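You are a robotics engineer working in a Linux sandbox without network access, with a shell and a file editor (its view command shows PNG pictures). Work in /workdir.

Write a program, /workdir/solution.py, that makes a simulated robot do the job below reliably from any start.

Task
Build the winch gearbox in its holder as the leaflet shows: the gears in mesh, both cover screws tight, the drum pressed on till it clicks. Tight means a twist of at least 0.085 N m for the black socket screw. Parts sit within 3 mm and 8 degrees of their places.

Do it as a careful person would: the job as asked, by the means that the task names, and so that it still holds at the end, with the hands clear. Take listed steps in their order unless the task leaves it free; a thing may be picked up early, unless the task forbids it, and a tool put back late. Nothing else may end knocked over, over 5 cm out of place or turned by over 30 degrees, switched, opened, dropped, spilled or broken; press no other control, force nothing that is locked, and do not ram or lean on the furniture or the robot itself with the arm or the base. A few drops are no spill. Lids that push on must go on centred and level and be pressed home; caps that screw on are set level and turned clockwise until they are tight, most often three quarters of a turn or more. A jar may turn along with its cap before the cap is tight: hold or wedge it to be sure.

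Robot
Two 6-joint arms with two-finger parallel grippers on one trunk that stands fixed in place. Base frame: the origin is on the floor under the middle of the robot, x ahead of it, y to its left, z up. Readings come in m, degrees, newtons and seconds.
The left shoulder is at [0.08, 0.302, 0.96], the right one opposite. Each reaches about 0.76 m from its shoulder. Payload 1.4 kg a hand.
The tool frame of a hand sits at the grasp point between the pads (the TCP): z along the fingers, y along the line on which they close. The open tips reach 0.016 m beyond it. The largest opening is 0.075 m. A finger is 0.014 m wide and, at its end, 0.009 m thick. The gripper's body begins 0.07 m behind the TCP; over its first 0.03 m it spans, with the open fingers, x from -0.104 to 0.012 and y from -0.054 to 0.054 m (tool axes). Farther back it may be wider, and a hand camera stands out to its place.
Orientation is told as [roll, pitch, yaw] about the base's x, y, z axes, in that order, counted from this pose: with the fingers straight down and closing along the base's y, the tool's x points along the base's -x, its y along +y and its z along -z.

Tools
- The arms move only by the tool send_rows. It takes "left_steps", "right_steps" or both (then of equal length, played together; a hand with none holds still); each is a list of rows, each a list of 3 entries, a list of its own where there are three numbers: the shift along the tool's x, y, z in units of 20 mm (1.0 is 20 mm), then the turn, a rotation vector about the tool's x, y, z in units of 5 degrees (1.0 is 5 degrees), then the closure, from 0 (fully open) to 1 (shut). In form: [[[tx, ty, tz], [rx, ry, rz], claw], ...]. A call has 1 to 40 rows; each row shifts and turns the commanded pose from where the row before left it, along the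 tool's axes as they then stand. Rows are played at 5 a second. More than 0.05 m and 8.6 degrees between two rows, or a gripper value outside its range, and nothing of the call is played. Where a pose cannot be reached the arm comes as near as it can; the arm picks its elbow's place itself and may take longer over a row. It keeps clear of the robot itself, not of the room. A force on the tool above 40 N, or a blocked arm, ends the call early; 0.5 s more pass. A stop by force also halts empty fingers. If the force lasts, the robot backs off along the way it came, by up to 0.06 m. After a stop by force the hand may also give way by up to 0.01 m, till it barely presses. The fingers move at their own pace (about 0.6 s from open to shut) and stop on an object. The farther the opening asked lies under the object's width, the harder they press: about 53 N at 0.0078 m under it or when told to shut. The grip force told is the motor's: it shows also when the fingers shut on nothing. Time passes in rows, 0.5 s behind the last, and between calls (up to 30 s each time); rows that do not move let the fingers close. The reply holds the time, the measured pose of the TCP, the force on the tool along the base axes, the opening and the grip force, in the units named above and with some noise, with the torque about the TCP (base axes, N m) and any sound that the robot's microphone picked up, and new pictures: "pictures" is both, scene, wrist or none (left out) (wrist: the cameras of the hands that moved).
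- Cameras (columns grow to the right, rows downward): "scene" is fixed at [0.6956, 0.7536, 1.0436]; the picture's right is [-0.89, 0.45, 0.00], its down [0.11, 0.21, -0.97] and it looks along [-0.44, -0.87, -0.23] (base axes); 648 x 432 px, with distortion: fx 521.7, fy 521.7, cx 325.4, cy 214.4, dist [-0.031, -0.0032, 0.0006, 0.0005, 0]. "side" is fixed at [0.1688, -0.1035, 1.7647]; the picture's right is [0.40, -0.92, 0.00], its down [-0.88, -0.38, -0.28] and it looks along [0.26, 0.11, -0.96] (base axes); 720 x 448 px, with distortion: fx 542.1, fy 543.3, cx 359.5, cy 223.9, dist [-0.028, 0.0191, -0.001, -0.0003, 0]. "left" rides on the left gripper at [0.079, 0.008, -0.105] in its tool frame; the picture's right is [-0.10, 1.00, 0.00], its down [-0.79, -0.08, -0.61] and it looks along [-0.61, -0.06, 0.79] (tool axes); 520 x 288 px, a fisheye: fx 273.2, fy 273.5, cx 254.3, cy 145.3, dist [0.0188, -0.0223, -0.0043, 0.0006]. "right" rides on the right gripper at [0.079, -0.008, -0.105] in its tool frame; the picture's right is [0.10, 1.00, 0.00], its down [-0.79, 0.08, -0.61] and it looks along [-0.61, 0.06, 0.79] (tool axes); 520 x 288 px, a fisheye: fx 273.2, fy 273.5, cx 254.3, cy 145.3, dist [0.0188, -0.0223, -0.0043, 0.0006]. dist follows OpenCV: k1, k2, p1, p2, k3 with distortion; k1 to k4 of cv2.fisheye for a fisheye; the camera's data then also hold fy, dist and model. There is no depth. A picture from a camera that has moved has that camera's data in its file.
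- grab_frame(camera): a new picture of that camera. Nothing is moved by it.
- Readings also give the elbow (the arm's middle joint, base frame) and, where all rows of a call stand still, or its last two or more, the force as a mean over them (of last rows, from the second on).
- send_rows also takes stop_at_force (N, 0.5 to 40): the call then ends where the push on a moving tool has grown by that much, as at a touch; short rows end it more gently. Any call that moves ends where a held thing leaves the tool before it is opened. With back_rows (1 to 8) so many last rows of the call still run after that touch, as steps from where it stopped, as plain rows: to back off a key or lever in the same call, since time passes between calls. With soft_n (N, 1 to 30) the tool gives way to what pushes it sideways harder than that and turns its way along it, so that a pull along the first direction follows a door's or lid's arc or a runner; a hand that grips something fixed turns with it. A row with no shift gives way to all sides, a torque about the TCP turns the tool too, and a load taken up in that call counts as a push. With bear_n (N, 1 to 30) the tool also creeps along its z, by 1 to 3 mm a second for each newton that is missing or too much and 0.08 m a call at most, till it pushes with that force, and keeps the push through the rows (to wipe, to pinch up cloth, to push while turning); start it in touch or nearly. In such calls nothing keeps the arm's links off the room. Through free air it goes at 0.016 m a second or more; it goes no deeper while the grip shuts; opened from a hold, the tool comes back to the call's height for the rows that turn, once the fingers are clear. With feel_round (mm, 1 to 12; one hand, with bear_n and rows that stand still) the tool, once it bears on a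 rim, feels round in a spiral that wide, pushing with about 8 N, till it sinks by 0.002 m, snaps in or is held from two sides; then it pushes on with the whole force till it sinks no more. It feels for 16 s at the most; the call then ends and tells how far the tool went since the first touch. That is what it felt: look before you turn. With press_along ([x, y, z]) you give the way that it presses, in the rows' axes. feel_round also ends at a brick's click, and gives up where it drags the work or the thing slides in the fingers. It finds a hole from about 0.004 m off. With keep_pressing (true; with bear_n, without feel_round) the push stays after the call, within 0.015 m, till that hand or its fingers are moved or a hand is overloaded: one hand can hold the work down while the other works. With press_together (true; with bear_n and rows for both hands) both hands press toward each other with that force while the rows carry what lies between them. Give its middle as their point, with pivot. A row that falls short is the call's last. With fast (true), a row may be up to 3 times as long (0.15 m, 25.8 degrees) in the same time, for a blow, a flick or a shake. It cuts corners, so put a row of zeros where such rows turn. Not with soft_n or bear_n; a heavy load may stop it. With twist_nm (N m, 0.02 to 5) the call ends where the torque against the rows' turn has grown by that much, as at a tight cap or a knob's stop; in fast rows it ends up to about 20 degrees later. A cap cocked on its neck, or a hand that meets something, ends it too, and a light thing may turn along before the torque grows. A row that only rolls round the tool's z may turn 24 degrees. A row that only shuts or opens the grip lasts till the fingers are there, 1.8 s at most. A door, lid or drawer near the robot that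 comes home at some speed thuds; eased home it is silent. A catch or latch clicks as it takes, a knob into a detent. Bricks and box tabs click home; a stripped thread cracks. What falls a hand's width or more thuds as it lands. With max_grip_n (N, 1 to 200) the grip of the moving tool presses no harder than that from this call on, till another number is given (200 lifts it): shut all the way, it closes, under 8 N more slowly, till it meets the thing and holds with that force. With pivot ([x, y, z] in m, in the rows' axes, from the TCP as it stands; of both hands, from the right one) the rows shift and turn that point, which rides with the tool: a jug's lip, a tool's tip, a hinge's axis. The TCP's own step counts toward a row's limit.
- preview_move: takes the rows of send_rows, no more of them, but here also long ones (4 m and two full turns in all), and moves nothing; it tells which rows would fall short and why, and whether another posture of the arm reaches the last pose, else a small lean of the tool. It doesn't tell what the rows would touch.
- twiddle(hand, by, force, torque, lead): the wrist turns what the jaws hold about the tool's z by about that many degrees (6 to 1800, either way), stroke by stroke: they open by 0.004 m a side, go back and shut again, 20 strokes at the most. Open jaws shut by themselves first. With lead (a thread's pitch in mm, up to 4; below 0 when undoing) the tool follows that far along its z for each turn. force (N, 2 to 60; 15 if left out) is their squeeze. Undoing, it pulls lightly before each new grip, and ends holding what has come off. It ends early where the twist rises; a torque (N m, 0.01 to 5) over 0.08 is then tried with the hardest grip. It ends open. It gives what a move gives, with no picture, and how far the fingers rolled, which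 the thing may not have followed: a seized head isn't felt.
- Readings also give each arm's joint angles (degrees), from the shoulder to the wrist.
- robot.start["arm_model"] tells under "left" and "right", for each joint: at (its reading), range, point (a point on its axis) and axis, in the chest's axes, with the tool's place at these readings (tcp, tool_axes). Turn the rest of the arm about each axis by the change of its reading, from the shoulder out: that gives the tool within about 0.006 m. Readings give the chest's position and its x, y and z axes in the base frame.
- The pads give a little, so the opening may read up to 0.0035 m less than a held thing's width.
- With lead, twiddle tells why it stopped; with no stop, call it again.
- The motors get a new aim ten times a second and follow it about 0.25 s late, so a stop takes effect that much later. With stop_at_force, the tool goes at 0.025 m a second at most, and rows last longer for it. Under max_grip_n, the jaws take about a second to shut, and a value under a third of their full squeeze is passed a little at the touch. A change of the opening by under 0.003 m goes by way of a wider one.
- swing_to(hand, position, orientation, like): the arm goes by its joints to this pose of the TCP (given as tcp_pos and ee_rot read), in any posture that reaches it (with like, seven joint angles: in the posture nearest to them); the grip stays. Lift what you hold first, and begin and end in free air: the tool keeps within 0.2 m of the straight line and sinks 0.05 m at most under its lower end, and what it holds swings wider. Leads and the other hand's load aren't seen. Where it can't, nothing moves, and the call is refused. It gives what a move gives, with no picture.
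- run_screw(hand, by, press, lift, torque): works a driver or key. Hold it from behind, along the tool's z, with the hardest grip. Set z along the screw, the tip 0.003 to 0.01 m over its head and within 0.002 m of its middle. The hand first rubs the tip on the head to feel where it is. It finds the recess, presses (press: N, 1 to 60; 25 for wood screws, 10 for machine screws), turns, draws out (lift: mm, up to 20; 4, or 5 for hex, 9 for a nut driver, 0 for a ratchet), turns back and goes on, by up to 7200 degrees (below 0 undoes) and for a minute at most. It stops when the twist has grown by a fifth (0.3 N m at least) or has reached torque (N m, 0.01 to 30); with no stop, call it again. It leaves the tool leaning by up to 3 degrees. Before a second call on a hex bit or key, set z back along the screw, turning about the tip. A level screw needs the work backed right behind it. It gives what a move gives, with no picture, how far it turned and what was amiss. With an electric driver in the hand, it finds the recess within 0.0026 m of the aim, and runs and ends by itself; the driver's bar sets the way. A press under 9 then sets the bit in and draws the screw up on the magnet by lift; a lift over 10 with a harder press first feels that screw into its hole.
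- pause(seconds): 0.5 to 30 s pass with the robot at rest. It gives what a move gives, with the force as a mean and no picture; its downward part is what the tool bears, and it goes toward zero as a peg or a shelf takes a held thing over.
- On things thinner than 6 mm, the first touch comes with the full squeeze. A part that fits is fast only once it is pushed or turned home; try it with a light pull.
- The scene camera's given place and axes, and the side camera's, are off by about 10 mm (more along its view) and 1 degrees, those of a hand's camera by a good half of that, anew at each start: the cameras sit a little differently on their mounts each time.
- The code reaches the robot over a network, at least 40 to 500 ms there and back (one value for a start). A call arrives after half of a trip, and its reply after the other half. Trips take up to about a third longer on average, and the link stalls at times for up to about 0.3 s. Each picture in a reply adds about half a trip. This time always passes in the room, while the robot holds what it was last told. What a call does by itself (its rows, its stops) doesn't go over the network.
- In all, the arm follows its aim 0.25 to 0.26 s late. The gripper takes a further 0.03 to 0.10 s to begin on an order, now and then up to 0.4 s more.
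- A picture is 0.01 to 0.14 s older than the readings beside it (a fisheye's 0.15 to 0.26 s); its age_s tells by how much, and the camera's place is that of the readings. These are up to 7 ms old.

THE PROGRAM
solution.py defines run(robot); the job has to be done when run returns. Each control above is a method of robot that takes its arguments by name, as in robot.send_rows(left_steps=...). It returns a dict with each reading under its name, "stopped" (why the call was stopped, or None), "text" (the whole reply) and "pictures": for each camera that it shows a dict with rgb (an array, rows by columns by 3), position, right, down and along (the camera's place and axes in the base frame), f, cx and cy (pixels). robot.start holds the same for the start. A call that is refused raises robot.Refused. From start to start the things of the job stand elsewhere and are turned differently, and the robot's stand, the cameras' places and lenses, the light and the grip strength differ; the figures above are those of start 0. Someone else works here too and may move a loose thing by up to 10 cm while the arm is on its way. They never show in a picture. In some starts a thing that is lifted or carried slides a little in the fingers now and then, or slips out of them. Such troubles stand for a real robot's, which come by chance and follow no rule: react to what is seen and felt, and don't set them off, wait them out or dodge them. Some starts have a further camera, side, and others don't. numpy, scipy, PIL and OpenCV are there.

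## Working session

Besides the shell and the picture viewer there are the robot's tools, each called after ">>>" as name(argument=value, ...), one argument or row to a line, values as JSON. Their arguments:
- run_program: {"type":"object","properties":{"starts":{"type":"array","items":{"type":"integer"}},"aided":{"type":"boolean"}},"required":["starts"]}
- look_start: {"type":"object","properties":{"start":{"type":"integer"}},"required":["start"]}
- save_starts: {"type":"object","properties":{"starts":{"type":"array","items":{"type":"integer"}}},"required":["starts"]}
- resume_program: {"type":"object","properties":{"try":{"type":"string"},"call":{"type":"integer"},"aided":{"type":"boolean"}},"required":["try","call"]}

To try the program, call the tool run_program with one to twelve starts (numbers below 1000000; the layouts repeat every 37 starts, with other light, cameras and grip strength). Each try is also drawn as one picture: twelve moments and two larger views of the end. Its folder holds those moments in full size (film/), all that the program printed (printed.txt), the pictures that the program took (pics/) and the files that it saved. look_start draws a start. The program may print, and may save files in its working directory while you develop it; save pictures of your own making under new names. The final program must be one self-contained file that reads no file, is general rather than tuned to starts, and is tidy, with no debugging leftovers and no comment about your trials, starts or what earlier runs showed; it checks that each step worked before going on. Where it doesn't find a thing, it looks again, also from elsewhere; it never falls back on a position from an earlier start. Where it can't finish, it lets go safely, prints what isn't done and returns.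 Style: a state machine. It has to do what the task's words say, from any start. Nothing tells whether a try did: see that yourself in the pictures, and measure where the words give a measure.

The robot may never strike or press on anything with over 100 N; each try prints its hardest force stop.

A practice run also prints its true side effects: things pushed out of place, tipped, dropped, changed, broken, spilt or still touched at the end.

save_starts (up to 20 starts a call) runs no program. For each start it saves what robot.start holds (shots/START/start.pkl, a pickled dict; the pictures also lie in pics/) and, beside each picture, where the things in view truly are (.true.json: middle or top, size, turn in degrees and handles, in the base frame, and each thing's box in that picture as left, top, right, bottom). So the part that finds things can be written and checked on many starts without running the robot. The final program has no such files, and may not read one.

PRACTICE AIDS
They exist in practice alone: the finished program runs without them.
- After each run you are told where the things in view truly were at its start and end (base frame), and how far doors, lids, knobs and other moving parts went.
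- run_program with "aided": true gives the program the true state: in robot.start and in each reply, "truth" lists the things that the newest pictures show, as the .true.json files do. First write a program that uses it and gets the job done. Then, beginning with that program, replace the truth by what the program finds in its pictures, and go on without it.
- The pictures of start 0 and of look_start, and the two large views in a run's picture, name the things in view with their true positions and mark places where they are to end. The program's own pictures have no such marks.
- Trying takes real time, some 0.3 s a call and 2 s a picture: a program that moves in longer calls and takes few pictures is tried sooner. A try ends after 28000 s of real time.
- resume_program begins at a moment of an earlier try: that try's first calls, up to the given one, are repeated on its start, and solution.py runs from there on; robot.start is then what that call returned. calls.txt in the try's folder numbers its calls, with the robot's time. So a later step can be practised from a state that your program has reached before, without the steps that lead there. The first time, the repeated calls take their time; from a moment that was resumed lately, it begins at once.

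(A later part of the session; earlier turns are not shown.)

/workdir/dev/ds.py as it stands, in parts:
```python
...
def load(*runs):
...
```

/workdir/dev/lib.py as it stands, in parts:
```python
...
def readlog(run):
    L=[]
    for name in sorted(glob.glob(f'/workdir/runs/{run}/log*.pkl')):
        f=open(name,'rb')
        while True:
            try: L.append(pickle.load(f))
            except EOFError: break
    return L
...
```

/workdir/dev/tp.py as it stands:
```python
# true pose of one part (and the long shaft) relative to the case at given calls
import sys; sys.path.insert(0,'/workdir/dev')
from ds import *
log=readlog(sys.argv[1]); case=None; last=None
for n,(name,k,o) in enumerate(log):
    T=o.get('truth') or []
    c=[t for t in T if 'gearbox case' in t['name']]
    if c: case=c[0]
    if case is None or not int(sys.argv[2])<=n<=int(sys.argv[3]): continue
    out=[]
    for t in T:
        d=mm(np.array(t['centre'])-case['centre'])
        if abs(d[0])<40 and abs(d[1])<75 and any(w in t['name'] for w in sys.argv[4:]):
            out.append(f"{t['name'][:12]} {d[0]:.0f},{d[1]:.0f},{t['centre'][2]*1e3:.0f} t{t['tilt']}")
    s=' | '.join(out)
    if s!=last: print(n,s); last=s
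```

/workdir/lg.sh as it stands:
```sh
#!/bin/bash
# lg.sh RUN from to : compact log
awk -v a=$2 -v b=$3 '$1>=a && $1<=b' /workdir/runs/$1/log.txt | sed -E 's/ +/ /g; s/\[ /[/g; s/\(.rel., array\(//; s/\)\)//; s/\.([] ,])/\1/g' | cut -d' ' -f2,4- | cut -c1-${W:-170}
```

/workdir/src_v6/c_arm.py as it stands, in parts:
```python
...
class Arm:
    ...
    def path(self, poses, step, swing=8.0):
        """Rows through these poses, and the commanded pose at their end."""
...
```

```bash
cd /workdir && cat dev/ds.py | head -40; cat > /tmp/r1.py <<'E'
import sys; sys.path.insert(0,'/workdir/dev')
from ds import *
log=readlog(sys.argv[1]); h=sys.argv[4]
for n,(name,k,o) in enumerate(log):
    if int(sys.argv[2])<=n<=int(sys.argv[3]) or n==0:
        print(n,name,len(k.get(h+'_steps',[])),o.get(h+'_tcp_pos'),o.get(h+'_ee_rot'),o.get(h+'_joint angles'),o.get(h+'_wrist_force'),o.get('stopped'))
E
python3 /tmp/r1.py 037_start25 22 45 right
```

```text
from lib import *
NAMES={'bush':'bush','short shaft':'short steel','long shaft':'long steel','spacer':'spacer','orange gear':'orange','pinion':'pinion','blue gear':'blue','cover':'gearbox cover','screw':'socket screw','drum':'drum','case':'gearbox case'}
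def load(*runs):
    out=[]
    for run in runs:
        D=pickle.load(open(f'/workdir/v/ds_{run}.pkl','rb')); S=[]
        for d in D['shots']:
            s=Shot.__new__(Shot); s.__dict__=dict(d); s.rgb=d['rgb'].astype(np.float32); s.hidden=np.unpackbits(d['hidden']).reshape(288,520)>0; s.mat_colour=np.array([62.,104,92]); s.run=run
            for k in ('pose','tool','thing','held','case'): setattr(s,k,d[k] and Pose(*d[k]))
            s.step=d['step'] and Step(*(('fit',)+tuple(d['step']))[-5:]); S.append(s)
        c0=[np.array(t['centre'])-s.case.p for s in S for t in s.truth or [] if 'gearbox case' in t['name'] and s.case]
        shift=at(np.mean(c0[:12],0),0)
        for s in S: s.shift=shift
        out+=S
    return out
def true_of(s,kind,near):
    c=[t for t in s.truth or [] if NAMES[kind] in t['name']]
    if not c: return None
    t=min(c,key=lambda t:norm(np.array(t['centre'])-s.shift-near))
    return np.array(t['centre'])-s.shift-UP*(SHAPES[kind].height/2), t['tilt']
def mm(v): return np.round(np.asarray(v)*1e3,1)
0 start 0 [0.2719, -0.0241, 0.9643] [0.6, 0.0, 0.3] [47.0, 22.9, 0.0, 80.6, 76.2, 89.6, 46.7] [-0.7, 0.3, -0.6] None
22 send_rows 0 [0.2416, -0.4331, 0.9545] [-0.6, -0.5, 0.4] [-30.2, -2.6, 0.0, 112.8, 69.0, 90.3, -30.6] [-0.9, -0.2, 0.2] None
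23 send_rows 0 [0.2416, -0.4331, 0.9545] [-0.6, -0.5, 0.4] [-30.2, -2.6, 0.0, 112.8, 69.0, 90.3, -30.6] [-0.7, -0.1, 0.7] None
24 send_rows 22 [0.3613, -0.0437, 0.884] [0.8, 13.2, 10.1] [35.1, 52.5, 0.0, 54.1, 85.1, 83.8, 24.5] [-4.3, -3.3, -0.5] None
25 send_rows 1 [0.3613, -0.0437, 0.884] [0.8, 13.2, 10.1] [35.1, 52.5, 0.0, 54.1, 85.1, 83.8, 24.5] [-3.7, -2.5, -0.5] None
26 send_rows 9 [0.4103, -0.0816, 0.8791] [0.5, 8.7, 15.1] [29.4, 55.3, 0.0, 48.6, 84.4, 87.4, 14.1] [-6.2, -3.6, -1.5] None
27 send_rows 1 [0.4103, -0.0816, 0.8791] [0.5, 8.7, 15.1] [29.4, 55.3, 0.0, 48.6, 84.4, 87.4, 14.1] [-4.2, -4.0, -1.0] None
28 send_rows 11 [0.5297, -0.0727, 0.8831] [0.0, -14.8, 14.9] [25.8, 63.3, 0.0, 29.5, 72.8, 92.8, 10.6] [6.8, 3.3, 0.0] None
29 send_rows 1 [0.5296, -0.0727, 0.8824] [-0.1, -14.7, 14.9] [25.8, 63.2, 0.0, 29.8, 72.6, 92.8, 10.6] [5.4, 2.7, 0.8] None
30 send_rows 16 [0.5498, -0.1815, 0.8863] [2.6, -8.8, -25.0] [11.7, 63.2, 0.0, 28.9, 79.3, 93.1, 36.3] [3.1, 1.5, -1.4] None
31 send_rows 13 [0.3537, -0.0628, 0.8996] [1.2, 14.3, 9.9] [33.3, 47.8, 0.0, 59.4, 85.5, 83.2, 22.9] [2.9, 2.2, 0.0] None
32 send_rows 7 [0.3535, -0.0464, 0.8822] [0.4, 14.8, 10.3] [35.3, 52.0, 0.0, 56.0, 85.3, 83.5, 24.3] [-5.8, -3.8, -1.4] None
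33 send_rows 1 [0.3535, -0.0464, 0.8822] [0.4, 14.7, 10.3] [35.3, 52.0, 0.0, 56.0, 85.3, 83.5, 24.3] [-4.4, -3.9, -0.9] None
34 send_rows 9 [0.4147, -0.0814, 0.8784] [0.6, 8.1, 15.3] [29.2, 55.8, 0.0, 47.5, 84.4, 87.5, 13.8] [-5.9, -4.6, -2.7] None
35 send_rows 1 [0.4147, -0.0813, 0.8784] [0.6, 8.1, 15.3] [29.2, 55.8, 0.0, 47.4, 84.4, 87.5, 13.8] [-6.6, -3.2, -1.6] None
36 send_rows 10 [0.522, -0.075, 0.8837] [-0.4, -13.1, 15.1] [26.0, 62.9, 0.0, 29.9, 74.4, 92.9, 10.6] [-7.6, -4.4, -1.3] None
37 send_rows 1 [0.5221, -0.0749, 0.884] [-0.4, -13.1, 15.1] [26.0, 62.9, 0.0, 29.9, 74.4, 92.9, 10.6] [-5.8, -2.5, -1.6] None
38 send_rows 16 [0.5398, -0.1853, 0.8818] [0.8, -7.0, -25.0] [11.6, 62.5, 0.0, 31.2, 80.1, 93.6, 36.4] [6.1, 1.4, 0.0] None
39 send_rows 1 [0.5397, -0.1853, 0.8817] [0.7, -7.0, -25.0] [11.6, 62.5, 0.0, 31.3, 80.2, 93.6, 36.4] [5.8, 1.3, 0.4] None
40 send_rows 20 [0.4857, -0.2396, 0.8795] [-1.8, 12.8, 59.1] [15.9, 56.1, 0.0, 48.2, 84.0, 100.0, -42.7] [-8.3, -3.2, -1.9] None
41 send_rows 1 [0.4858, -0.2396, 0.8796] [-1.8, 12.8, 59.1] [15.9, 56.1, 0.0, 48.1, 84.0, 100.0, -42.7] [-7.6, -2.6, -2.3] None
42 send_rows 20 [0.4278, -0.1889, 0.8847] [-0.1, 13.3, -7.3] [12.7, 50.7, 0.0, 57.3, 84.6, 85.6, 19.5] [-6.3, -1.0, -2.4] None
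43 send_rows 11 [0.3514, -0.0432, 0.8858] [1.2, 14.8, 10.2] [35.5, 51.5, 0.0, 56.1, 85.3, 82.6, 24.6] [-5.6, -4.9, -0.4] None
44 send_rows 1 [0.3514, -0.0431, 0.8858] [1.2, 14.8, 10.3] [35.5, 51.5, 0.0, 56.1, 85.3, 82.6, 24.6] [-4.9, -3.5, -1.3] None
45 send_rows 9 [0.3568, -0.0457, 0.8866] [1.6, 14.3, 10.4] [34.9, 51.6, 0.0, 55.5, 85.3, 82.7, 23.9] [-7.6, -5.4, -1.5] None
```

```bash
cd /workdir && grep -n "pinion" runs/037_start27/log.txt | head -3; W=260 ./lg.sh 037_start27 205 240
```

```text
21:  35  101.4    case [320.2 -99.8 740. ] -0.07 block [511.4 -24.  740. ] cover [ 526 -222  750] long shaft [512  -7 748] short shaft [515  61 748] short shaft [513  27 748] orange gear [339  59 740] screw [ 513 -155  740] drum [ 397 -117  740] bush [433 145 740] screw [ 296 -246  740] bush [518 129 740] bush [248  18 740] pinion [589 -14 740] spacer [ 230 -192  740] blue gear [ 368 -251  740]
311: 196  506.9 == choose pinion
312: 196  506.9    plan pinion [589.4 -13.8 740. ] right (12, 40, 0) 25.00 goal [ 441. -181.  740.] 12 ASIDE 4.21  tilt 40
205 look views_from [-1.6 -0.9 -0.2] 
206 travel move 34 [449 -130.5 885.2] F [2 0 -1] w 74.50 right hand out of reach, approached as far as the arm can: row 25 (row 25: joint 4 at its end (1 is at the shoulder); short by 0.007 m and 4.0 degrees)
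206 !! TROUBLE the hand did not get to its place
206 == recover pinion
207 recover set_opening 2 [450.5 -129.9 884.5] F [-2 -1 -2] w 24.90 
207 == search pinion
208 travel move 14 [434.1 -140.5 881.5] F [-6 -3 -2] w 75.00 
209 look views_from [0.4 0 -0 ] 
210 travel move 14 [479.2 -108.8 877.3] F [-2 0 -2] w 75.00 
211 look views_from [0.9 0.3 -0.1] 
212 travel move 34 [437.4 -137 886.5] F [3 2 -0] w 75.00 right hand out of reach, approached as far as the arm can: row 23 (row 23: joint 4 at its end (1 is at the shoulder); short by 0.006 m and 4.0 degrees)
212 !! TROUBLE the hand did not get to its place
212 == recover pinion
213 recover set_opening 2 [438.4 -137 886.2] F [-4 -2 -1] w 25.10 
213 == search pinion
214 travel move 9 [437.2 -139.4 879.1] F [-8 -5 -1] w 74.80 
215 look views_from [0 -0.1 -0.3] 
216 travel move 14 [441.7 -138.7 878 ] F [-0 0 -1] w 74.80 right hand out of reach, approached as far as the arm can: row 4 (row 4: joint 4 at its end (1 is at the shoulder); short by 0.004 m and 8.0 degrees)
216 !! TROUBLE the hand did not get to its place
216 == recover pinion
217 recover set_opening 2 [440.7 -138.6 878.5] F [-2 -1 -2] w 25.20 
217 == search pinion
218 travel move 7 [429.7 -145.5 885.9] F [6 3 -0] w 75.00 right hand out of reach, approached as far as the arm can: row 3 (row 3: joint 4 at its end (1 is at the shoulder); short by 0.009 m and 3.0 degrees)
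219 look views_from [-0.4 1.4 -0.7] 
220 travel move 20 [435.9 -142.5 886.4] F [-9 -4 -2] w 75.00 right hand out of reach, approached as far as the arm can: row 5 (row 5: joint 4 at its end (1 is at the shoulder); short by 0.003 m and 2.0 degrees)
220 !! TROUBLE the hand did not get to its place
220 == recover pinion
221 recover set_opening 2 [434.4 -143.1 885.5] F [-2 -1 -2] w 25.00 
221 == search pinion
222 travel move 8 [432.3 -139.5 880.1] F [-9 -4 -2] w 74.90 
223 look views_from [0.3 -1.2 0.8] 
224 travel move 20 [436.1 -137.8 879.5] F [4 2 -1] w 74.90 right hand out of reach, approached as far as the arm can: row 4 (row 4: joint 4 at its end (1 is at the shoulder); short by 0.004 m and 4.0 degrees)
224 !! TROUBLE the hand did not get to its place
224 == recover pinion
225 recover set_opening 2 [435 -138.2 878.3] F [2 1 -1] w 24.70 
225 == search pinion
226 travel move 7 [430.4 -142.8 883.7] F [4 2 -1] w 74.60 right hand out of reach, approached as far as the arm can: row 3 (row 3: joint 4 at its end (1 is at the shoulder); short by 0.01 m and 2.0 degrees)
227 look views_from [-0.8 2.4 -0.9] 
228 travel move 20 [479.4 -109.2 880.1] F [-9 -4 -2] w 74.60 
229 look views_from [-0.7 -0.7 -0 ] 
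230 travel move 34 [430.3 -143 886.6] F [1 0 -0] w 74.60 right hand out of reach, approached as far as the arm can: row 20 (row 20: joint 4 at its end (1 is at the shoulder); short by 0.004 m and 2.0 degrees)
230 !! TROUBLE the hand did not get to its place
230 == recover pinion
231 recover set_opening 2 [431.8 -143.2 886.7] F [-2 -1 -1] w 24.90 
231 == search pinion
232 travel move 8 [437.3 -139.6 879.2] F [1 -1 -1] w 75.00 
233 look views_from [0.8 -2.3 0.7] 
234 travel move 14 [439.8 -142 879.1] F [-5 -2 -3] w 75.00 right hand out of reach, approached as far as the arm can: row 4 (row 4: joint 4 at its end (1 is at the shoulder); short by 0.003 m and 4.0 degrees)
234 !! TROUBLE the hand did not get to its place
234 == finish pinion
235 travel move 18 [228.3 -432 974.1] F [1 -1 1] w 75.00 
235 !! TROUBLE the hand did not get to its place
```

```bash
cd /workdir && cat > /tmp/r2.py <<'E'
import sys,glob,re; sys.path.insert(0,'/workdir/dev')
from ds import *
for run in sorted(glob.glob('runs/03[3-7]_start*')):
    r=run.split('/')[1]
    try: log=readlog(r)
    except Exception as e: print(r,'ERR'); continue
    am=log[0][2]['arm_model']
    o=f'{r} '
    for h in ('left','right'):
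        js=am[h]['joints'] if isinstance(am[h],dict) else am[h]
        if r=='037_start25' : print([ (j['range']) for j in js])
        J=np.array([x[2][h+'_joint angles'] for x in log if h+'_joint angles' in x[2]])
        o+=f' {h[0]} j4 max {J[:,4].max():.1f} min {J[:,4].min():.1f} rng {js[3]["range"]}'
    ev=[(n,re.findall(r'\(row \d+: ([^;]*)',x[2]['text'])[0][:22]) for n,x in enumerate(log) if 'out of reach' in x[2].get('text','')]
    print(o,len(ev),ev[:3])
E
python3 /tmp/r2.py
```

```text
Traceback (most recent call last):
  File "/tmp/r2.py", line 10, in <module>
    js=am[h]['joints'] if isinstance(am[h],dict) else am[h]
       ~~~~~^^^^^^^^^^
KeyError: 'joints'
```

```bash
cd /workdir && python3 - <<'E'
import pickle
s=pickle.load(open('runs/037_start25/log.pkl','rb'))[2]
print(s['arm_model']['right'])
E
```

```text
{'at': [46.98, 22.86, 0.0, 80.58, 76.17, 89.6, 46.72], 'range': [[-148.0, 173.0], [-88.0, 118.0], [0.0, 0.0], [2.0, 175.0], [-88.0, 88.0], [2.0, 178.0], [-118.0, 118.0]], 'point': [[0.06, -0.3, -0.0409], [0.0736, -0.2854, 0.0], [0.0736, -0.2854, 0.0], [0.1436, -0.2104, 0.2433], [0.3157, -0.026, 0.2447], [0.343, 0.0033, 0.1709], [0.316, -0.0253, 0.1354]], 'axis': [[0.0, 0.0, 1.0], [-0.7311, 0.6822, 0.0], [0.0, 0.0, 0.0], [-0.7311, 0.6822, 0.0], [-0.7311, 0.6822, 0.0], [-0.6822, -0.7311, -0.0067], [-0.0005, 0.0097, -1.0]], 'slides': [False, False, False, False, False, False, False], 'tcp': [0.272, -0.0242, 0.0044], 'tool_axes': [[-1.0, -0.0047, 0.0005], [-0.0046, 0.9999, 0.0097], [-0.0005, 0.0097, -1.0]]}
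```

```bash
cd /workdir && cat > /tmp/r2.py <<'E'
import sys,glob,re; sys.path.insert(0,'/workdir/dev')
from ds import *
for run in sorted(glob.glob('runs/03[3-7]_start*')):
    r=run.split('/')[1]
    try: log=readlog(r)
    except Exception as e: print(r,'ERR'); continue
    am=log[0][2]['arm_model']
    o=f'{r} '
    for h in ('left','right'):
        J=np.array([x[2][h+'_joint angles'] for x in log if h+'_joint angles' in x[2]])
        o+=f' {h[0]} j4 {J[:,4].max():.1f} n>83 {(J[:,4]>83).sum()} {am[h]["range"][4]}'
    ev=[(n,re.findall(r'\(row \d+: ([^;]*)',x[2]['text'])[0][:22]) for n,x in enumerate(log) if 'out of reach' in x[2].get('text','')]
    print(o,len(ev),ev[:2])
E
python3 /tmp/r2.py
```

```text
033_start41  l j4 85.6 n>83 7 [-88.0, 88.0] r j4 86.1 n>83 10 [-88.0, 88.0] 0 []
033_start42  l j4 86.3 n>83 1 [-88.0, 88.0] r j4 85.4 n>83 7 [-88.0, 88.0] 0 []
033_start46  l j4 84.1 n>83 4 [-88.0, 88.0] r j4 84.2 n>83 14 [-88.0, 88.0] 2 [(64, 'joint 4 at its end (1 '), (66, 'joint 4 at its end (1 ')]
033_start50  l j4 82.1 n>83 0 [-88.0, 88.0] r j4 75.9 n>83 0 [-88.0, 88.0] 0 []
034_start78  l j4 85.6 n>83 4 [-88.0, 88.0] r j4 85.7 n>83 8 [-88.0, 88.0] 0 []
034_start79  l j4 86.4 n>83 30 [-88.0, 88.0] r j4 85.5 n>83 2 [-88.0, 88.0] 0 []
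034_start83  l j4 84.0 n>83 2 [-88.0, 88.0] r j4 74.4 n>83 0 [-88.0, 88.0] 0 []
034_start85  l j4 84.1 n>83 3 [-88.0, 88.0] r j4 82.6 n>83 0 [-88.0, 88.0] 0 []
035_start76  l j4 83.4 n>83 3 [-88.0, 88.0] r j4 81.0 n>83 0 [-88.0, 88.0] 0 []
035_start77  l j4 81.1 n>83 0 [-88.0, 88.0] r j4 86.5 n>83 4 [-88.0, 88.0] 0 []
035_start81  l j4 76.6 n>83 0 [-88.0, 88.0] r j4 85.1 n>83 1 [-88.0, 88.0] 1 [(34, 'the arm would meet the')]
035_start84  l j4 83.2 n>83 3 [-88.0, 88.0] r j4 79.4 n>83 0 [-88.0, 88.0] 0 []
036_start16  l j4 81.9 n>83 0 [-88.0, 88.0] r j4 85.6 n>83 3 [-88.0, 88.0] 0 []
036_start23  l j4 84.4 n>83 3 [-88.0, 88.0] r j4 83.6 n>83 2 [-88.0, 88.0] 0 []
036_start27  l j4 84.1 n>83 10 [-88.0, 88.0] r j4 83.4 n>83 4 [-88.0, 88.0] 0 []
036_start8  l j4 76.7 n>83 0 [-88.0, 88.0] r j4 75.8 n>83 0 [-88.0, 88.0] 4 [(355, 'the arm would meet the'), (399, 'the arm would meet the')]
037_start15  l j4 85.7 n>83 10 [-88.0, 88.0] r j4 85.8 n>83 6 [-88.0, 88.0] 0 []
037_start25  l j4 85.8 n>83 6 [-88.0, 88.0] r j4 85.5 n>83 35 [-88.0, 88.0] 6 [(31, 'joint 4 at its end (1 '), (42, 'joint 4 at its end (1 ')]
037_start27  l j4 84.0 n>83 2 [-88.0, 88.0] r j4 84.4 n>83 27 [-88.0, 88.0] 9 [(206, 'joint 4 at its end (1 '), (212, 'joint 4 at its end (1 ')]
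037_start8  l j4 76.3 n>83 0 [-88.0, 88.0] r j4 75.8 n>83 0 [-88.0, 88.0] 0 []
```

```bash
cd /workdir && W=230 ./lg.sh 037_start27 196 205; ls runs/037_start27 | tail -8; W=230 ./lg.sh 037_start15 84 160 | grep -v "look views_from"
```

```text
196 look inspect [0.4 0.2 -0.7] 
196 see_case [320.3 -100.1 740 ] d [-0 -0 0 -0 0.5 0 ] share 0.54 
196 inspect [320.4 -92.5 761.6] d [-0.2 0.1 0 0.1 0.1 0.1] share 0.75 ([0.33, -0.092, 0.771], 0, -52.0)
196 likeness 0.78
196 == choose pinion
196 plan pinion [589.4 -13.8 740 ] right (12, 40, 0) 25.00 goal [441 -181 740] 12 ASIDE 4.21 tilt 40
196 == approach pinion
197 travel move 26 [578.9 -16.3 785 ] F [-3 -3 0] w 24.70 
198 look approach [0 0 0] UNLOCATED 
198 see_thing [584.3 -13.9 740 ] d [0 0 0 -5.1 -0.1 -0 ] share 0.68 UNLOCATED ([0.599, -0.013, 0.749], 0, -79.0)
198 likeness 0.69
198 == grip pinion
199 descend move 5 [575 -15.3 775.7] F [-0 1 1] w 24.70 
200 look grip [1.2 -0.3 1.9] 
200 see_thing [585.5 -13.9 740 ] d [0 0 0 1.2 -0 0 ] share 0.26 ([0.599, -0.013, 0.749], 0, -79.0)
200 likeness 0.61
200 !! TROUBLE the pinion is not where it was
200 == recover pinion
201 recover set_opening 2 [576 -15.6 777.2] F [0 0 1] w 24.70 
201 == search pinion
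202 travel move 22 [442.9 -132.2 876.4] F [-8 -5 -1] w 74.50 
203 look views_from [-1.4 -0.1 0.4] 
204 travel move 20 [484.9 -105.8 876.7] F [-10 -4 -3] w 74.50 
205 look views_from [-1.6 -0.9 -0.2] 
my_0182_19.png
my_0185_20.png
my_0196_21.png
my_0198_22.png
my_0200_23.png
pics
printed.txt
solution.py
84 look grip [-0 0.7 -0.4] 
84 see_thing [628.3 -27.9 740 ] d [0 0 0 -0.1 0.8 0 ] share 0.62 ([0.628, -0.039, 0.747], 0, -106.0)
84 likeness 0.77
85 descend move 3 [625.7 -39.4 764.1] F [-9 -2 1] w 25.10 
86 close_on set_opening 2 [626.7 -39.4 765.2] F [-7 -2 2] w 0.00 
86 !! TROUBLE the fingers stand 0 mm apart on the bush
86 == recover bush
87 recover set_opening 2 [627 -39.8 765.5] F [-0 -0 1] w 25.30 
87 == search bush
88 travel move 25 [443.4 -156.9 880.8] F [-5 -2 -1] w 75.10 
90 travel move 20 [478.4 -133.6 880.3] F [-3 -1 1] w 75.10 
92 travel move 34 [484.1 -127.1 879.8] F [-1 -0 2] w 75.10 
93 found bush [654.6 34.6 747.6] 142 71 ([0.655, 0.022, 0.748], 90, -153.0) examine
93 == examine bush
94 travel move 22 [238.6 -430.3 951 ] F [0 -1 2] w 75.10 
95 travel move 28 [553.9 106.9 833.4] F [-6 2 0] w 74.70 
98 travel move 48 [535.8 76.1 822.3] F [1 -1 1] w 74.70 
99 see_thing [649 38.4 745.4] d [0 0 0 -0.5 0 -0 ] share 0.29 ([0.655, 0.022, 0.748], 90, -153.0)
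99 likeness 0.47
99 see_thing [649.6 38.2 745.4] d [-0 0 0.1 0.6 -0.2 0 ] share 0.26 ([0.655, 0.022, 0.748], 90, -153.0)
99 likeness 0.26
99 !! TROUBLE the bush is not where it was
99 == recover bush
99 == search bush
100 travel move 19 [446.3 166.5 880.5] F [-3 -1 1] w 74.70 
102 travel move 20 [488.4 138.6 881.3] F [-0 -0 2] w 74.70 
104 travel move 34 [479.1 145.2 880 ] F [1 -1 2] w 74.70 
105 found bush [654.7 34.5 747.6] 84 71 ([0.655, 0.022, 0.748], 90, -153.0) examine
105 == examine bush
106 travel move 38 [559.3 107.5 801.3] F [1 1 1] w 74.70 
109 travel move 48 [534.2 76 820.2] F [6 -4 -2] w 74.70 
110 see_thing [652.8 26 745.4] d [0 -0 -0 0.3 -0.6 0 ] share 0.40 ([0.655, 0.022, 0.748], 90, -153.0)
110 likeness 0.71
110 see_thing [651.7 25.1 745.4] d [-0 -0 0.7 -1.1 -0.7 -0 ] share 0.33 ([0.655, 0.022, 0.748], 90, -153.0)
110 likeness 0.28
110 found bush [651.8 31.9 747.6] -94 71 ([0.655, 0.022, 0.748], 90, -153.0) choose
110 == choose bush
110 !! TROUBLE no way was found to take the bush
110 == recover bush
110 == survey bush
111 travel move 22 [270.3 21.4 881.2] F [-0 -0 2] w 74.70 
113 travel move 10 [386.7 36.6 871.9] F [1 0 1] w 74.70 
115 travel move 11 [510.1 70 879 ] F [2 -2 -0] w 74.70 
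117 travel move 16 [520.7 211.4 879 ] F [6 -2 0] w 74.70 
119 travel move 18 [470.6 278.9 869.6] F [3 -1 -0] w 74.70 
121 travel move 21 [380.9 161.9 871.8] F [0 -1 2] w 74.70 
123 travel move 10 [280.8 209.9 879.8] F [-1 0 1] w 74.70 
125 travel move 19 [240.7 430.7 949.9] F [1 0 1] w 74.70 
126 travel move 23 [271.8 -99.9 881.1] F [1 0 1] w 75.10 
128 travel move 10 [391.4 -98.6 871.5] F [1 0 1] w 75.10 
130 travel move 11 [510.9 -150.7 880.9] F [0 -0 1] w 75.10 
132 travel move 16 [520.2 -289.7 880.1] F [1 -0 0] w 75.10 
134 travel move 18 [470 -358.4 870.1] F [-0 -0 1] w 75.10 
136 travel move 21 [380.3 -239.9 869.2] F [1 -1 0] w 75.10 
138 travel move 12 [280.5 -288.3 879.8] F [1 0 1] w 75.10 
139 case [380.7 -39.5 740 ] -0.02 block [534 36 740] cover [524 -202 750] long shaft [535 53 748] short shaft [540 121 748] short shaft [538 87 748] orange gear [417 -282 740] blue gear [298 -26 740] pinion [342 87 740] drum [314 
139 == choose bush
139 plan bush [654.8 33.6 740 ] left (12, 40, -10) 31.00 goal [441 163 740] -18 ASIDE 2.40 tilt 40
139 == approach bush
140 travel move 15 [239.3 -429.9 949.9] F [-0 -0 2] w 75.10 
141 travel move 23 [645.8 33.4 784.8] F [-3 2 2] w 30.60 
142 look approach [1.3 -1.5 2.7] 
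142 see_thing [653.2 32.2 740 ] d [0 0 0 -1.7 -1.4 -0 ] share 0.29 ([0.655, 0.022, 0.748], 90, -153.0)
142 likeness 0.41
142 == grip bush
143 descend move 5 [644.9 33.7 772.6] F [-10 5 1] w 30.60 
144 look grip [0.7 0.7 0.2] 
144 see_thing [652.8 32.1 740 ] d [0 0 0 -0.3 -0.1 -0 ] share 0.31 ([0.655, 0.022, 0.748], 90, -153.0)
144 likeness 0.38
145 descend move 3 [644.7 33 765.4] F [-7 3 1] w 30.60 
146 close_on set_opening 2 [645.2 32.3 763.9] F [5 -3 0] w 12.80 
147 look close_on [0.6 1.5 -0.9] 
147 close_on [653.4 31.1 740 ] d [-0 0.1 -0 0.1 -0 0 ] share 0.33 ([0.653, 0.023, 0.749], 102, -132.0)
147 == carry bush
148 travel move 23 [440.1 163 752.4] F [-1 -0 2] w 12.70 
148 !! TROUBLE the fingers stand 13 mm apart on the bush
148 == recover bush
148 == put_aside bush
148 == carry bush
149 travel move 7 [440.1 162.5 753.4] F [-0 -1 2] w 12.70 
149 !! TROUBLE the fingers stand 13 mm apart on the bush
149 == recover bush
149 == put_aside bush
149 == carry bush
150 travel move 7 [441.1 162.6 754.2] F [0 0 1] w 12.70 
150 !! TROUBLE the fingers stand 13 mm apart on the bush
150 == recover bush
150 == put_aside bush
150 == carry bush
151 travel move 7 [440.1 162.4 754.3] F [-0 -1 3] w 12.70 
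151 !! TROUBLE the fingers stand 13 mm apart on the bush
151 == recover bush
151 == put_aside bush
151 == carry bush
152 travel move 7 [440.9 163 754.7] F [-1 -0 2] w 12.70 
152 !! TROUBLE the fingers stand 13 mm apart on the bush
152 == finish bush
153 finish touch 10 [441.5 162.7 740.2] F [0 -0 3] w 12.70 
154 let_go set_opening 2 [441.8 162.4 740.6] F [-2 0 2] w 24.00 
155 travel move 18 [240.4 429.5 948.6] F [1 0 1] w 24.00 
```

```bash
cd /workdir && W=250 ./lg.sh 037_start15 74 87; python3 dev/tp.py 037_start15 78 92 bush | cut -c1-200; python3 - <<'E'
import cv2,glob,numpy as np
fs=[sorted(glob.glob(f'runs/037_start{r}/my_{n:04d}_*.png'))[0] for r,n in ((27,198),(27,200),(15,82),(15,84),(15,144),(15,147)) if glob.glob(f'runs/037_start{r}/my_{n:04d}_*.png')]
ims=[cv2.resize(cv2.imread(f),(330,330)) for f in fs]
while len(ims)<6: ims.append(ims[0]*0)
cv2.imwrite('v/a.png',np.vstack([np.hstack(ims[:3]),np.hstack(ims[3:])]))
E
```

```text
74 look thread [0.2 -0.2 0.2] [0.3 0.3 19.5]
75 thread sink touch 12 [0 , 0.5, 14.8] F [-1 1 2] w 15.70 STOP 
76 twist_in wiggle 8 [0.5, 0.3, 9.2] F [1 -2 -0] w 15.70 
76 == seat bush
77 let_go set_opening 2 [1.4, 0 , 10.4] F [-2 2 -0] w 23.40 
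77 == inspect bush
78 rise shift 8 [380 -61.2 802.2] F [-1 0 -2] w 23.40 
79 look inspect [0.2 0.5 -0.9] 
79 see_case [380.7 -39.5 740 ] d [-0 -0 -0 0.1 0.9 0 ] share 0.71 
79 inspect [380.8 -62.1 748.1] d [-0 0.2 0 0.3 0.2 0.1] share 0.57 ([0.381, -0.072, 0.755], 0, 109.0)
79 likeness 0.37
79 == choose bush
79 plan bush [626.9 -29.4 740 ] right (84, 50, -5) 25.00 goal [441 -173 740] 24 ASIDE 0.40 tilt 50
79 == approach bush
80 travel move 26 [241.3 430 951.6] F [0 -1 2] w 23.40 
81 travel move 29 [623 -41.1 827.3] F [1 -0 1] w 25.10 
82 look approach [0.2 -0.3 -0.5] 
82 see_thing [628.4 -28.7 740 ] d [0 0 0 1.5 0.7 -0 ] share 0.71 ([0.628, -0.039, 0.747], 0, -106.0)
82 likeness 0.77
82 == grip bush
83 descend move 15 [624.5 -41.2 771.7] F [3 0 0] w 25.10 
84 look grip [-0 0.7 -0.4] 
84 see_thing [628.3 -27.9 740 ] d [0 0 0 -0.1 0.8 0 ] share 0.62 ([0.628, -0.039, 0.747], 0, -106.0)
84 likeness 0.77
85 descend move 3 [625.7 -39.4 764.1] F [-9 -2 1] w 25.10 
86 close_on set_opening 2 [626.7 -39.4 765.2] F [-7 -2 2] w 0.00 
86 !! TROUBLE the fingers stand 0 mm apart on the bush
86 == recover bush
87 recover set_opening 2 [627 -39.8 765.5] F [-0 -0 1] w 25.30 
87 == search bush
78 bronze bush 1,-22,755 t0 | bronze bush 0,38,755 t0
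```

View /workdir/v/a.png

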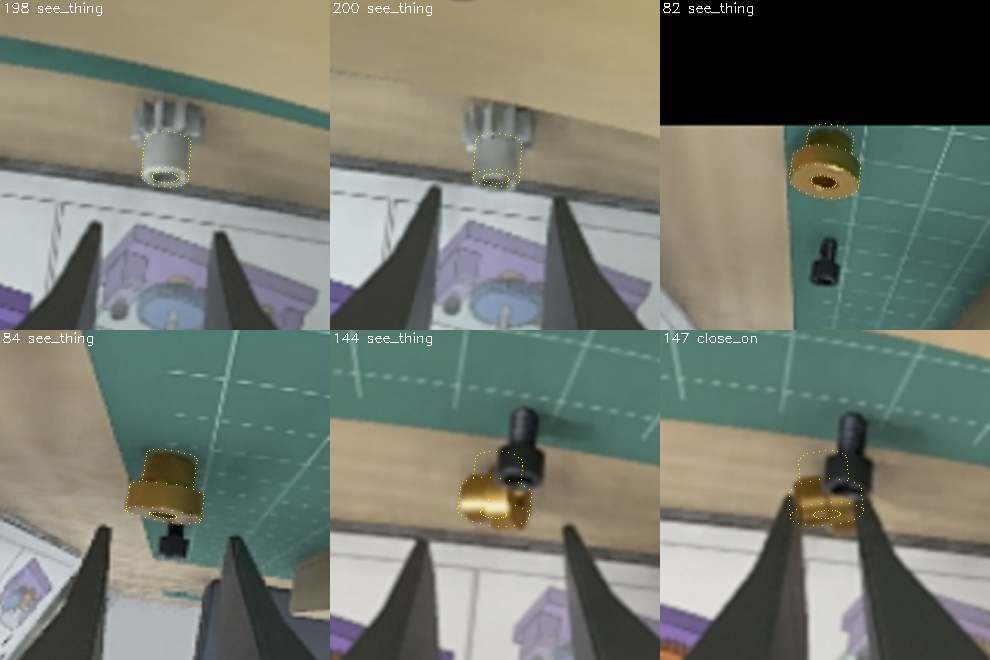

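```bash
cd /workdir && cat src/e_relief.py; cat src/d_shapes.py; grep -n "def tips_at" -A12 src/*.py | head -40; grep -n "HEEL" src/*.py
```

```text
# --------------------------------------------------------------------------
# Room for the gripper
# --------------------------------------------------------------------------

# What each finger touches with: boxes of (lower end, upper end, front, thickness), tool frame.
FINGER_BOXES = np.array([[15.8, 4.3, -6.5, 9.3], [4.3, -11.2, -33, 10.3], [-11.2, -13.4, -33, 16],
                         [-13.4, -33, -54, 18.3], [-33, -47, -83, 24], [-47, -70, -104, 27]]) * MM
HEEL = np.array([7.5, 0, 15.8]) * MM        # the fingertips' corner toward the camera
TOE = np.array([-6.5, 0, 15.8]) * MM        # and the one away from it
BODY_BOXES = np.array([[[-104, -54, -100], [12, 54, -70]], [[-80, -36, -200], [-8, 36, -100]],
                       [[0, -14, -135], [80, 14, -112]], [[68, -24, -142], [95, 24, -100]],
                       [[95, -24, -142], [110, 24, -112]]]) * MM


def box_skin(low, high, step):
    """Points on the faces of a box."""
    counts = np.ceil((np.array(high) - low) / step).astype(int) + 1
    index = np.indices(counts).reshape(3, -1).T
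    index = index[((index == 0) | (index == counts - 1)).any(1)]
    return low + index * (np.array(high) - low) / (counts - 1)


@functools.lru_cache(maxsize=None)
def gripper_skin(width):
    """Points on the gripper at this opening."""
    half = width / 2
    finger = [box_skin([front, half, top], [HEEL[0], half + thick, end], 4 * MM if end > -0.02 else 7 * MM)
              for end, top, front, thick in FINGER_BOXES]
    finger = np.concatenate(finger)
    return np.concatenate([finger, finger * [1, -1, 1]] + [box_skin(*b, 9 * MM) for b in BODY_BOXES])


@functools.lru_cache(maxsize=None)
def headroom(width):
    """The room that each point of gripper_skin is to keep under it."""
    return np.interp(-gripper_skin(width)[:, 2], np.array([-5, -4, 30, 70]) * MM, np.array([0, 1.5, 3, 8]) * MM)


def tips_at(point, R):
    """The tool's pose with the fingertips' lowest corner level with point, and their pads over it."""
    tilt = Pose(point, R).tilt
    corner, ahead = (HEEL, 1) if tilt > -1 else (TOE, -1)
    return Pose(point + cross(UP, R[:, 1]) * ahead * np.interp(abs(tilt), (0, 20), (6.5, 4)) * MM - R @ corner, R)


class Relief:
    """The height of everything on the table, in cells of a millimetre."""
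    CORNER, SIZE = np.array([0.0, -0.55]), (900, 1150)
    MARGINS = (1, 2, 3, 5, 8, 12)

    def __init__(self, ground, solids):
        """ground is a coarser map of heights in millimetres; solids are sets of points."""
        heights = cv2.resize(ground, self.SIZE[::-1], interpolation=cv2.INTER_NEAREST)
        layer = np.zeros_like(heights)
        for points in sorted(solids, key=lambda points: points[:, 2].max()):
            cells = np.rint((points[:, :2] - self.CORNER)[:, ::-1] / MM * 8).astype(np.int32)
            cv2.fillConvexPoly(layer, cv2.convexHull(cells), round((points[:, 2].max() - TABLE) / MM), shift=3)
        self.layers = {m: cv2.dilate(np.maximum(heights, layer), disc(m)) for m in self.MARGINS}

    def under(self, points, margin):
        cells = np.rint((points[..., :2] - self.CORNER) / MM).astype(int)
        rows, columns = (np.clip(cells[..., k], 0, self.SIZE[k] - 1) for k in (0, 1))
        return TABLE + self.layers[margin][rows, columns] * MM

    def room(self, pose, *widths):
        """Millimetres that the gripper has to its sides at this pose, at each opening; 0 if none."""
        points = pose @ np.concatenate([gripper_skin(w) for w in widths])
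        points[:, 2] -= np.concatenate([headroom(w) for w in widths])
        room = 0
        for margin in self.MARGINS:
            if (points[:, 2] < self.under(points, margin)).any():
                break
            room = margin
        return room

    def lift(self, points):
        """How far the points have to rise to pass over everything."""
        return (self.under(points, self.MARGINS[-1]) - points[..., 2]).max()

    def seen(self, eye, points):
        """The share of the points to which the eye has a clear line."""
        way = np.arange(6, 135, 3)[:, None, None] * MM
        lines = points + unit(eye - points) * way
        return np.mean((lines[..., 2] > self.under(lines, 1) - MM).all(0))


# --------------------------------------------------------------------------
# The shapes of the parts, and fitting them to pictures
# --------------------------------------------------------------------------

CORNERS = np.array([[-1, -1], [-1, 1], [1, 1], [1, -1]])


def ring(radius, z, count=24, centre=(0.0, 0.0)):
    """Points and tangents on a level circle."""
    a = np.arange(count) * 2 * np.pi / count
    return (at(centre, z) + radius * np.c_[np.cos(a), np.sin(a), 0 * a], np.c_[-np.sin(a), np.cos(a), 0 * a])


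def line(a, b, count=8):
    """Points and tangents on a straight edge, without its ends."""
    a, b = np.array(a, float), np.array(b, float)
    return a + (b - a) * np.linspace(0.1, 0.9, count)[:, None], np.tile(unit(b - a), (count, 1))


def box(half, low, high, centre=(0.0, 0.0)):
    """The corners of an upright box."""
    return np.array([at(centre + corner * half, z) for corner in CORNERS for z in (low, high)])


def joined(edges):
    return np.concatenate([e[0] for e in edges]), np.concatenate([e[1] for e in edges])


class Round:
    """A part that is round about its upright axis, given in millimetres from its foot.

    steps are its cylinders (radius, bottom, top); teeth reach beyond those named in toothed.
    """

    def __init__(self, steps, bore=0.0, toothed=()):
        self.steps = np.array(steps, float) * MM
        self.bore = bore * MM
        self.outer = self.steps.copy()
        self.outer[list(toothed), 0] += 1.5 * MM
        self.smooth = np.delete(self.steps, list(toothed), 0)
        self.height = self.steps[-1, 2]
        self.radius = self.outer[:, 0].max()

    def outline(self, eye):
        """The edges seen from eye, all in the part's own frame."""
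        edges = [ring(self.bore, self.height)] if self.bore else []
        for r, low, high in self.smooth:
            edges += [ring(r, z, 24 if r < 0.012 else 48) for z in (low, high)]
            for side in (-1, 1):
                a = np.arctan2(eye[1], eye[0]) + side * np.arccos(r / max(r, norm(eye[:2])))
                flank = r * np.array([np.cos(a), np.sin(a)])
                edges.append(line(at(flank, low), at(flank, high), 1 + int((high - low) / (1.2 * MM))))
        points, tangents = joined(edges)
        d = eye - points + 1e-9
        seen = np.ones(len(points), bool)
        for r, low, high in self.steps:
            t0, t1 = np.sort([(z - points[:, 2]) / d[:, 2] for z in (low + 0.05 * MM, high - 0.05 * MM)], 0)
            t0 = np.maximum(t0, 0)
            t = np.clip(-(points * d)[:, :2].sum(1) / (norm(d[:, :2]) ** 2 + 1e-12), t0, t1)
            seen &= (t1 <= t0) | (norm((points + t[:, None] * d)[:, :2]) > r - 0.05 * MM)
        return points[seen], tangents[seen]

    def solids(self):
        """Points on each of its cylinders."""
        return [np.r_[ring(r, low)[0], ring(r, high)[0]] for r, low, high in self.outer]

    def skin(self):
        return np.concatenate(self.solids() + [np.zeros((1, 3))])


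# The case, in a frame on the table under its middle; its length runs along y.
CASE_HALF = np.array([27, 66]) * MM
FLOOR, POST_TOP = 16 * MM, 42 * MM
POST_HALF, POST_SPAN = 14 * MM, np.array([51, 65]) * MM
IN, MID, OUT = 38 * MM, 8 * MM, -22 * MM
SHAFT_TOPS = {IN: 50.5 * MM, MID: 50.5 * MM, OUT: 65.5 * MM}
SCREW_HOLES = (58 * MM, -58 * MM)
CASE_SOLIDS = [box(CASE_HALF, 4 * MM, FLOOR)] + [
    box((POST_HALF, np.ptp(POST_SPAN) / 2), FLOOR, POST_TOP, (0, s * POST_SPAN.mean())) for s in (-1, 1)]
HOLDER = [box(np.array(half) * MM, 0, top * MM, np.array(centre) * side * MM) for side in (-1, 1)
          for half, top, centre in (((3, 72), 12, (29, 0)), ((32, 3), 12, (0, 69)), ((32, 7), 6, (0, 78)))]
HOLDER_HALF = np.array([37, 87]) * MM

# The block with the shafts and the key, and the cover's rest, in frames of the same kind.
BLOCK_HALF, BLOCK_TOP, HOLE_FLOOR = np.array([26, 104]) * MM, 24 * MM, 8 * MM
BLOCK_HOLES, KEY_HOLE = np.array([85, 51, 17, -17, -51]) * MM, -85 * MM
BLOCK = box(BLOCK_HALF, 0, BLOCK_TOP)
KEY_STEM = box((5 * MM, 5 * MM), 0, 80 * MM, (0, KEY_HOLE))
KEY_HANDLE = box((34 * MM, 8 * MM), 78 * MM, 94 * MM, (0, KEY_HOLE))
REST_TOP = 10 * MM
REST_BARS = [box((32 * MM, 5 * MM), 0, REST_TOP, (0, y)) for y in (-43 * MM, 43 * MM)]

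# The robot's own trunk, in the base frame.
TRUNK = box((0.073, 0.46), TABLE, 0.868, (0.073, 0))


class Cover:
    """The clear plate, in a frame under its middle with the case's axes."""
    height = 6 * MM
    radius = norm(CASE_HALF)

    def outline(self, eye):
        edges = [ring(3.3 * MM, self.height, 12, (0, y)) for y in (IN, MID, OUT) + SCREW_HOLES]
        for a, b in zip(CORNERS * CASE_HALF, np.roll(CORNERS, 1, 0) * CASE_HALF):
            facing = (eye[:2] - a) @ (a + b) > 0
            edges.append(line(at(a, self.height * (not facing)), at(b, self.height * (not facing)),
                              int(norm(a - b) / (2.5 * MM))))
        return joined(edges)

    def solids(self):
        return [box(CASE_HALF, 0, self.height)]

    def skin(self):
        return np.array([at(CASE_HALF * (x, y), 0) for x in np.linspace(-1, 1, 5) for y in np.linspace(-1, 1, 11)])


SHAPES = {
    'bush': Round([(5.7, 0, 8), (8.4, 8, 13.5)], bore=3.1),
    'short shaft': Round([(3, 0, 43)]),
    'long shaft': Round([(3, 0, 58)]),
    'spacer': Round([(5.5, 0, 9)], bore=3.2),
    'orange gear': Round([(22.5, 0, 9), (7.5, 9, 18)], bore=3.1, toothed=(0, 1)),
    'pinion': Round([(7.5, 0, 9), (5.4, 9, 18)], bore=3.0, toothed=(0,)),
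    'blue gear': Round([(22.5, 0, 9)], bore=3.1, toothed=(0,)),
    'cover': Cover(),
    'screw': Round([(2.8, 0, 10), (4.8, 10, 16)]),
    'drum': Round([(15, 0, 2), (8.5, 2, 20), (15, 20, 22)]),
}
SHAFTS = ('short shaft', 'long shaft')
REVERSIBLE = SHAFTS + ('spacer',)

# The angles from upright at which each part can come to rest on a level face.
LEANS = {kind: (0,) for kind in SHAPES} | {
    'bush': (0, 71, 180), 'short shaft': (90,), 'long shaft': (90,), 'spacer': (0, 90),
    'pinion': (0, 90, 180), 'screw': (0, 75, 180), 'drum': (0, 90)}


def case_outline(eye):
    w = CASE_HALF[0]
    edges = [ring(6 * MM, FLOOR, centre=(0, y)) for y in (IN, MID, OUT)]
    edges += [ring(2.75 * MM, POST_TOP, 16, (0, y)) for y in SCREW_HOLES]
    for s in (-1, 1):
        edges.append(line([s * w, -0.05, FLOOR], [s * w, 0.05, FLOOR], 30))
        for y in POST_SPAN * s:
            edges.append(line([-POST_HALF, y, POST_TOP], [POST_HALF, y, POST_TOP], 12))
        for x in (-POST_HALF, POST_HALF):
            edges.append(line([x, s * POST_SPAN[0], POST_TOP], [x, s * POST_SPAN[1], POST_TOP]))
    return joined(edges)


def block_outline(eye):
    corners = [at(corner * BLOCK_HALF, BLOCK_TOP) for corner in CORNERS]
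    edges = [line(a, b, int(norm(a - b) / (4 * MM))) for a, b in zip(corners, np.roll(corners, 1, 0))]
    return joined(edges + [ring(3.3 * MM, BLOCK_TOP, 12, (0, y)) for y in BLOCK_HOLES])


def above(shape, level):
    """The outline of a shape without what lies under a level of its own frame."""
    def outline(eye):
        points, tangents = shape.outline(eye)
        return points[points[:, 2] >= level], tangents[points[:, 2] >= level]
    return outline


def freedom(turns=(0, 0, 0), shifts=(0, 0, 0), axes=np.eye(3)):
    """Covariance of a pose that may be off by these degrees and millimetres along the axes."""
    B = np.kron(np.eye(2), axes)
    return B @ np.diag(np.square(np.r_[np.radians(turns), np.array(shifts) * MM] + 1e-6)) @ B.T


def align(shot, outline, pose, covariance, search=0):
    """The pose that lays an outline on the picture's edges, and the share of it found there.

    With search, the best of the shifts up to that many sigmas is taken as the start.
    """
    def edges_at(pose):
        points, tangents = outline(pose.inv() @ shot.pose.p)
        points = pose @ points
        uv, normals = shot.across(points, tangents @ pose.R.T)
        seen = shot.shows(uv)
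        points, uv, normals = points[seen], uv[seen], normals[seen]
        slope = np.array([((shot.project(points + d * 1e-5) - uv) * normals).sum(1) for d in np.eye(3)]).T / 1e-5
        return uv, normals, np.c_[cross(points - pose.p, slope), slope]

    prior, stiffness = pose, np.linalg.inv(covariance)
    uv, normals, J = edges_at(pose)
    if len(uv) < 12:
        return pose, 0.0
    if search:
        pose = pose.shifted(best_shift(shot, pose, outline, covariance[3:, 3:] * search ** 2))
    for reach in (3, 2, 1.5, 1.5):
        uv, normals, J = edges_at(pose)
        if len(uv) < 12:
            return pose, 0.0
        offset, contrast = shot.edges(uv, normals, reach)
        weight = 4 * np.clip(contrast / 12, 0, 1) ** 2 / (1 + (offset * 3 / reach) ** 2) ** 2
        H = (J.T * weight) @ J + stiffness
        pose = pose.nudged(np.linalg.solve(H, J.T @ (weight * offset) - stiffness @ pose.minus(prior)))
    return pose, float(np.mean((abs(offset) < 0.7) * np.clip(contrast / 10, 0, 1)))


def best_shift(shot, pose, outline, spread):
    """The shift within the ellipsoid spread at which the outline meets the most contrast."""
    points, tangents = outline(pose.inv() @ shot.pose.p)
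    points = pose @ points
    normals = shot.across(points, tangents @ pose.R.T)[1]
    sizes, axes = np.linalg.eigh(spread)
    pixel = norm(pose.p - shot.pose.p) / shot.focal[0]
    counts = np.minimum(np.ceil(np.sqrt(sizes[1:]) / pixel / 1.2), 14).astype(int)
    grid = np.stack(np.meshgrid(*(np.linspace(-1, 1, 2 * n + 1) for n in counts)), -1).reshape(-1, 2)
    grid = grid[norm(grid) <= 1]
    shifts = (grid * np.sqrt(sizes[1:])) @ axes[:, 1:].T
    uv = shot.project(points + shifts[:, None])
    contrast = norm(sample(shot.rgb, uv + normals) - sample(shot.rgb, uv - normals))
    merit = (np.sqrt(np.minimum(contrast, 60)) * shot.shows(uv)).mean(1)
    return shifts[np.argmax(merit * (1 - 0.1 * norm(grid) ** 2))]
src/e_relief.py:39:def tips_at(point, R):
src/e_relief.py-40-    """The tool's pose with the fingertips' lowest corner level with point, and their pads over it."""
src/e_relief.py-41-    tilt = Pose(point, R).tilt
src/e_relief.py-42-    corner, ahead = (HEEL, 1) if tilt > -1 else (TOE, -1)
src/e_relief.py-43-    return Pose(point + cross(UP, R[:, 1]) * ahead * np.interp(abs(tilt), (0, 20), (6.5, 4)) * MM - R @ corner, R)
src/e_relief.py-44-
src/e_relief.py-45-
src/e_relief.py-46-class Relief:
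src/e_relief.py-47-    """The height of everything on the table, in cells of a millimetre."""
src/e_relief.py-48-    CORNER, SIZE = np.array([0.0, -0.55]), (900, 1150)
src/e_relief.py-49-    MARGINS = (1, 2, 3, 5, 8, 12)
src/e_relief.py-50-
src/e_relief.py-51-    def __init__(self, ground, solids):
src/e_relief.py:8:HEEL = np.array([7.5, 0, 15.8]) * MM        # the fingertips' corner toward the camera
src/e_relief.py:27:    finger = [box_skin([front, half, top], [HEEL[0], half + thick, end], 4 * MM if end > -0.02 else 7 * MM)
src/e_relief.py:42:    corner, ahead = (HEEL, 1) if tilt > -1 else (TOE, -1)
src/g_plan.py:359:    return Pose(at(point, TABLE + POST_TOP + Cover.height + gap + HEEL[2]), attitude(yaw, 0))
```

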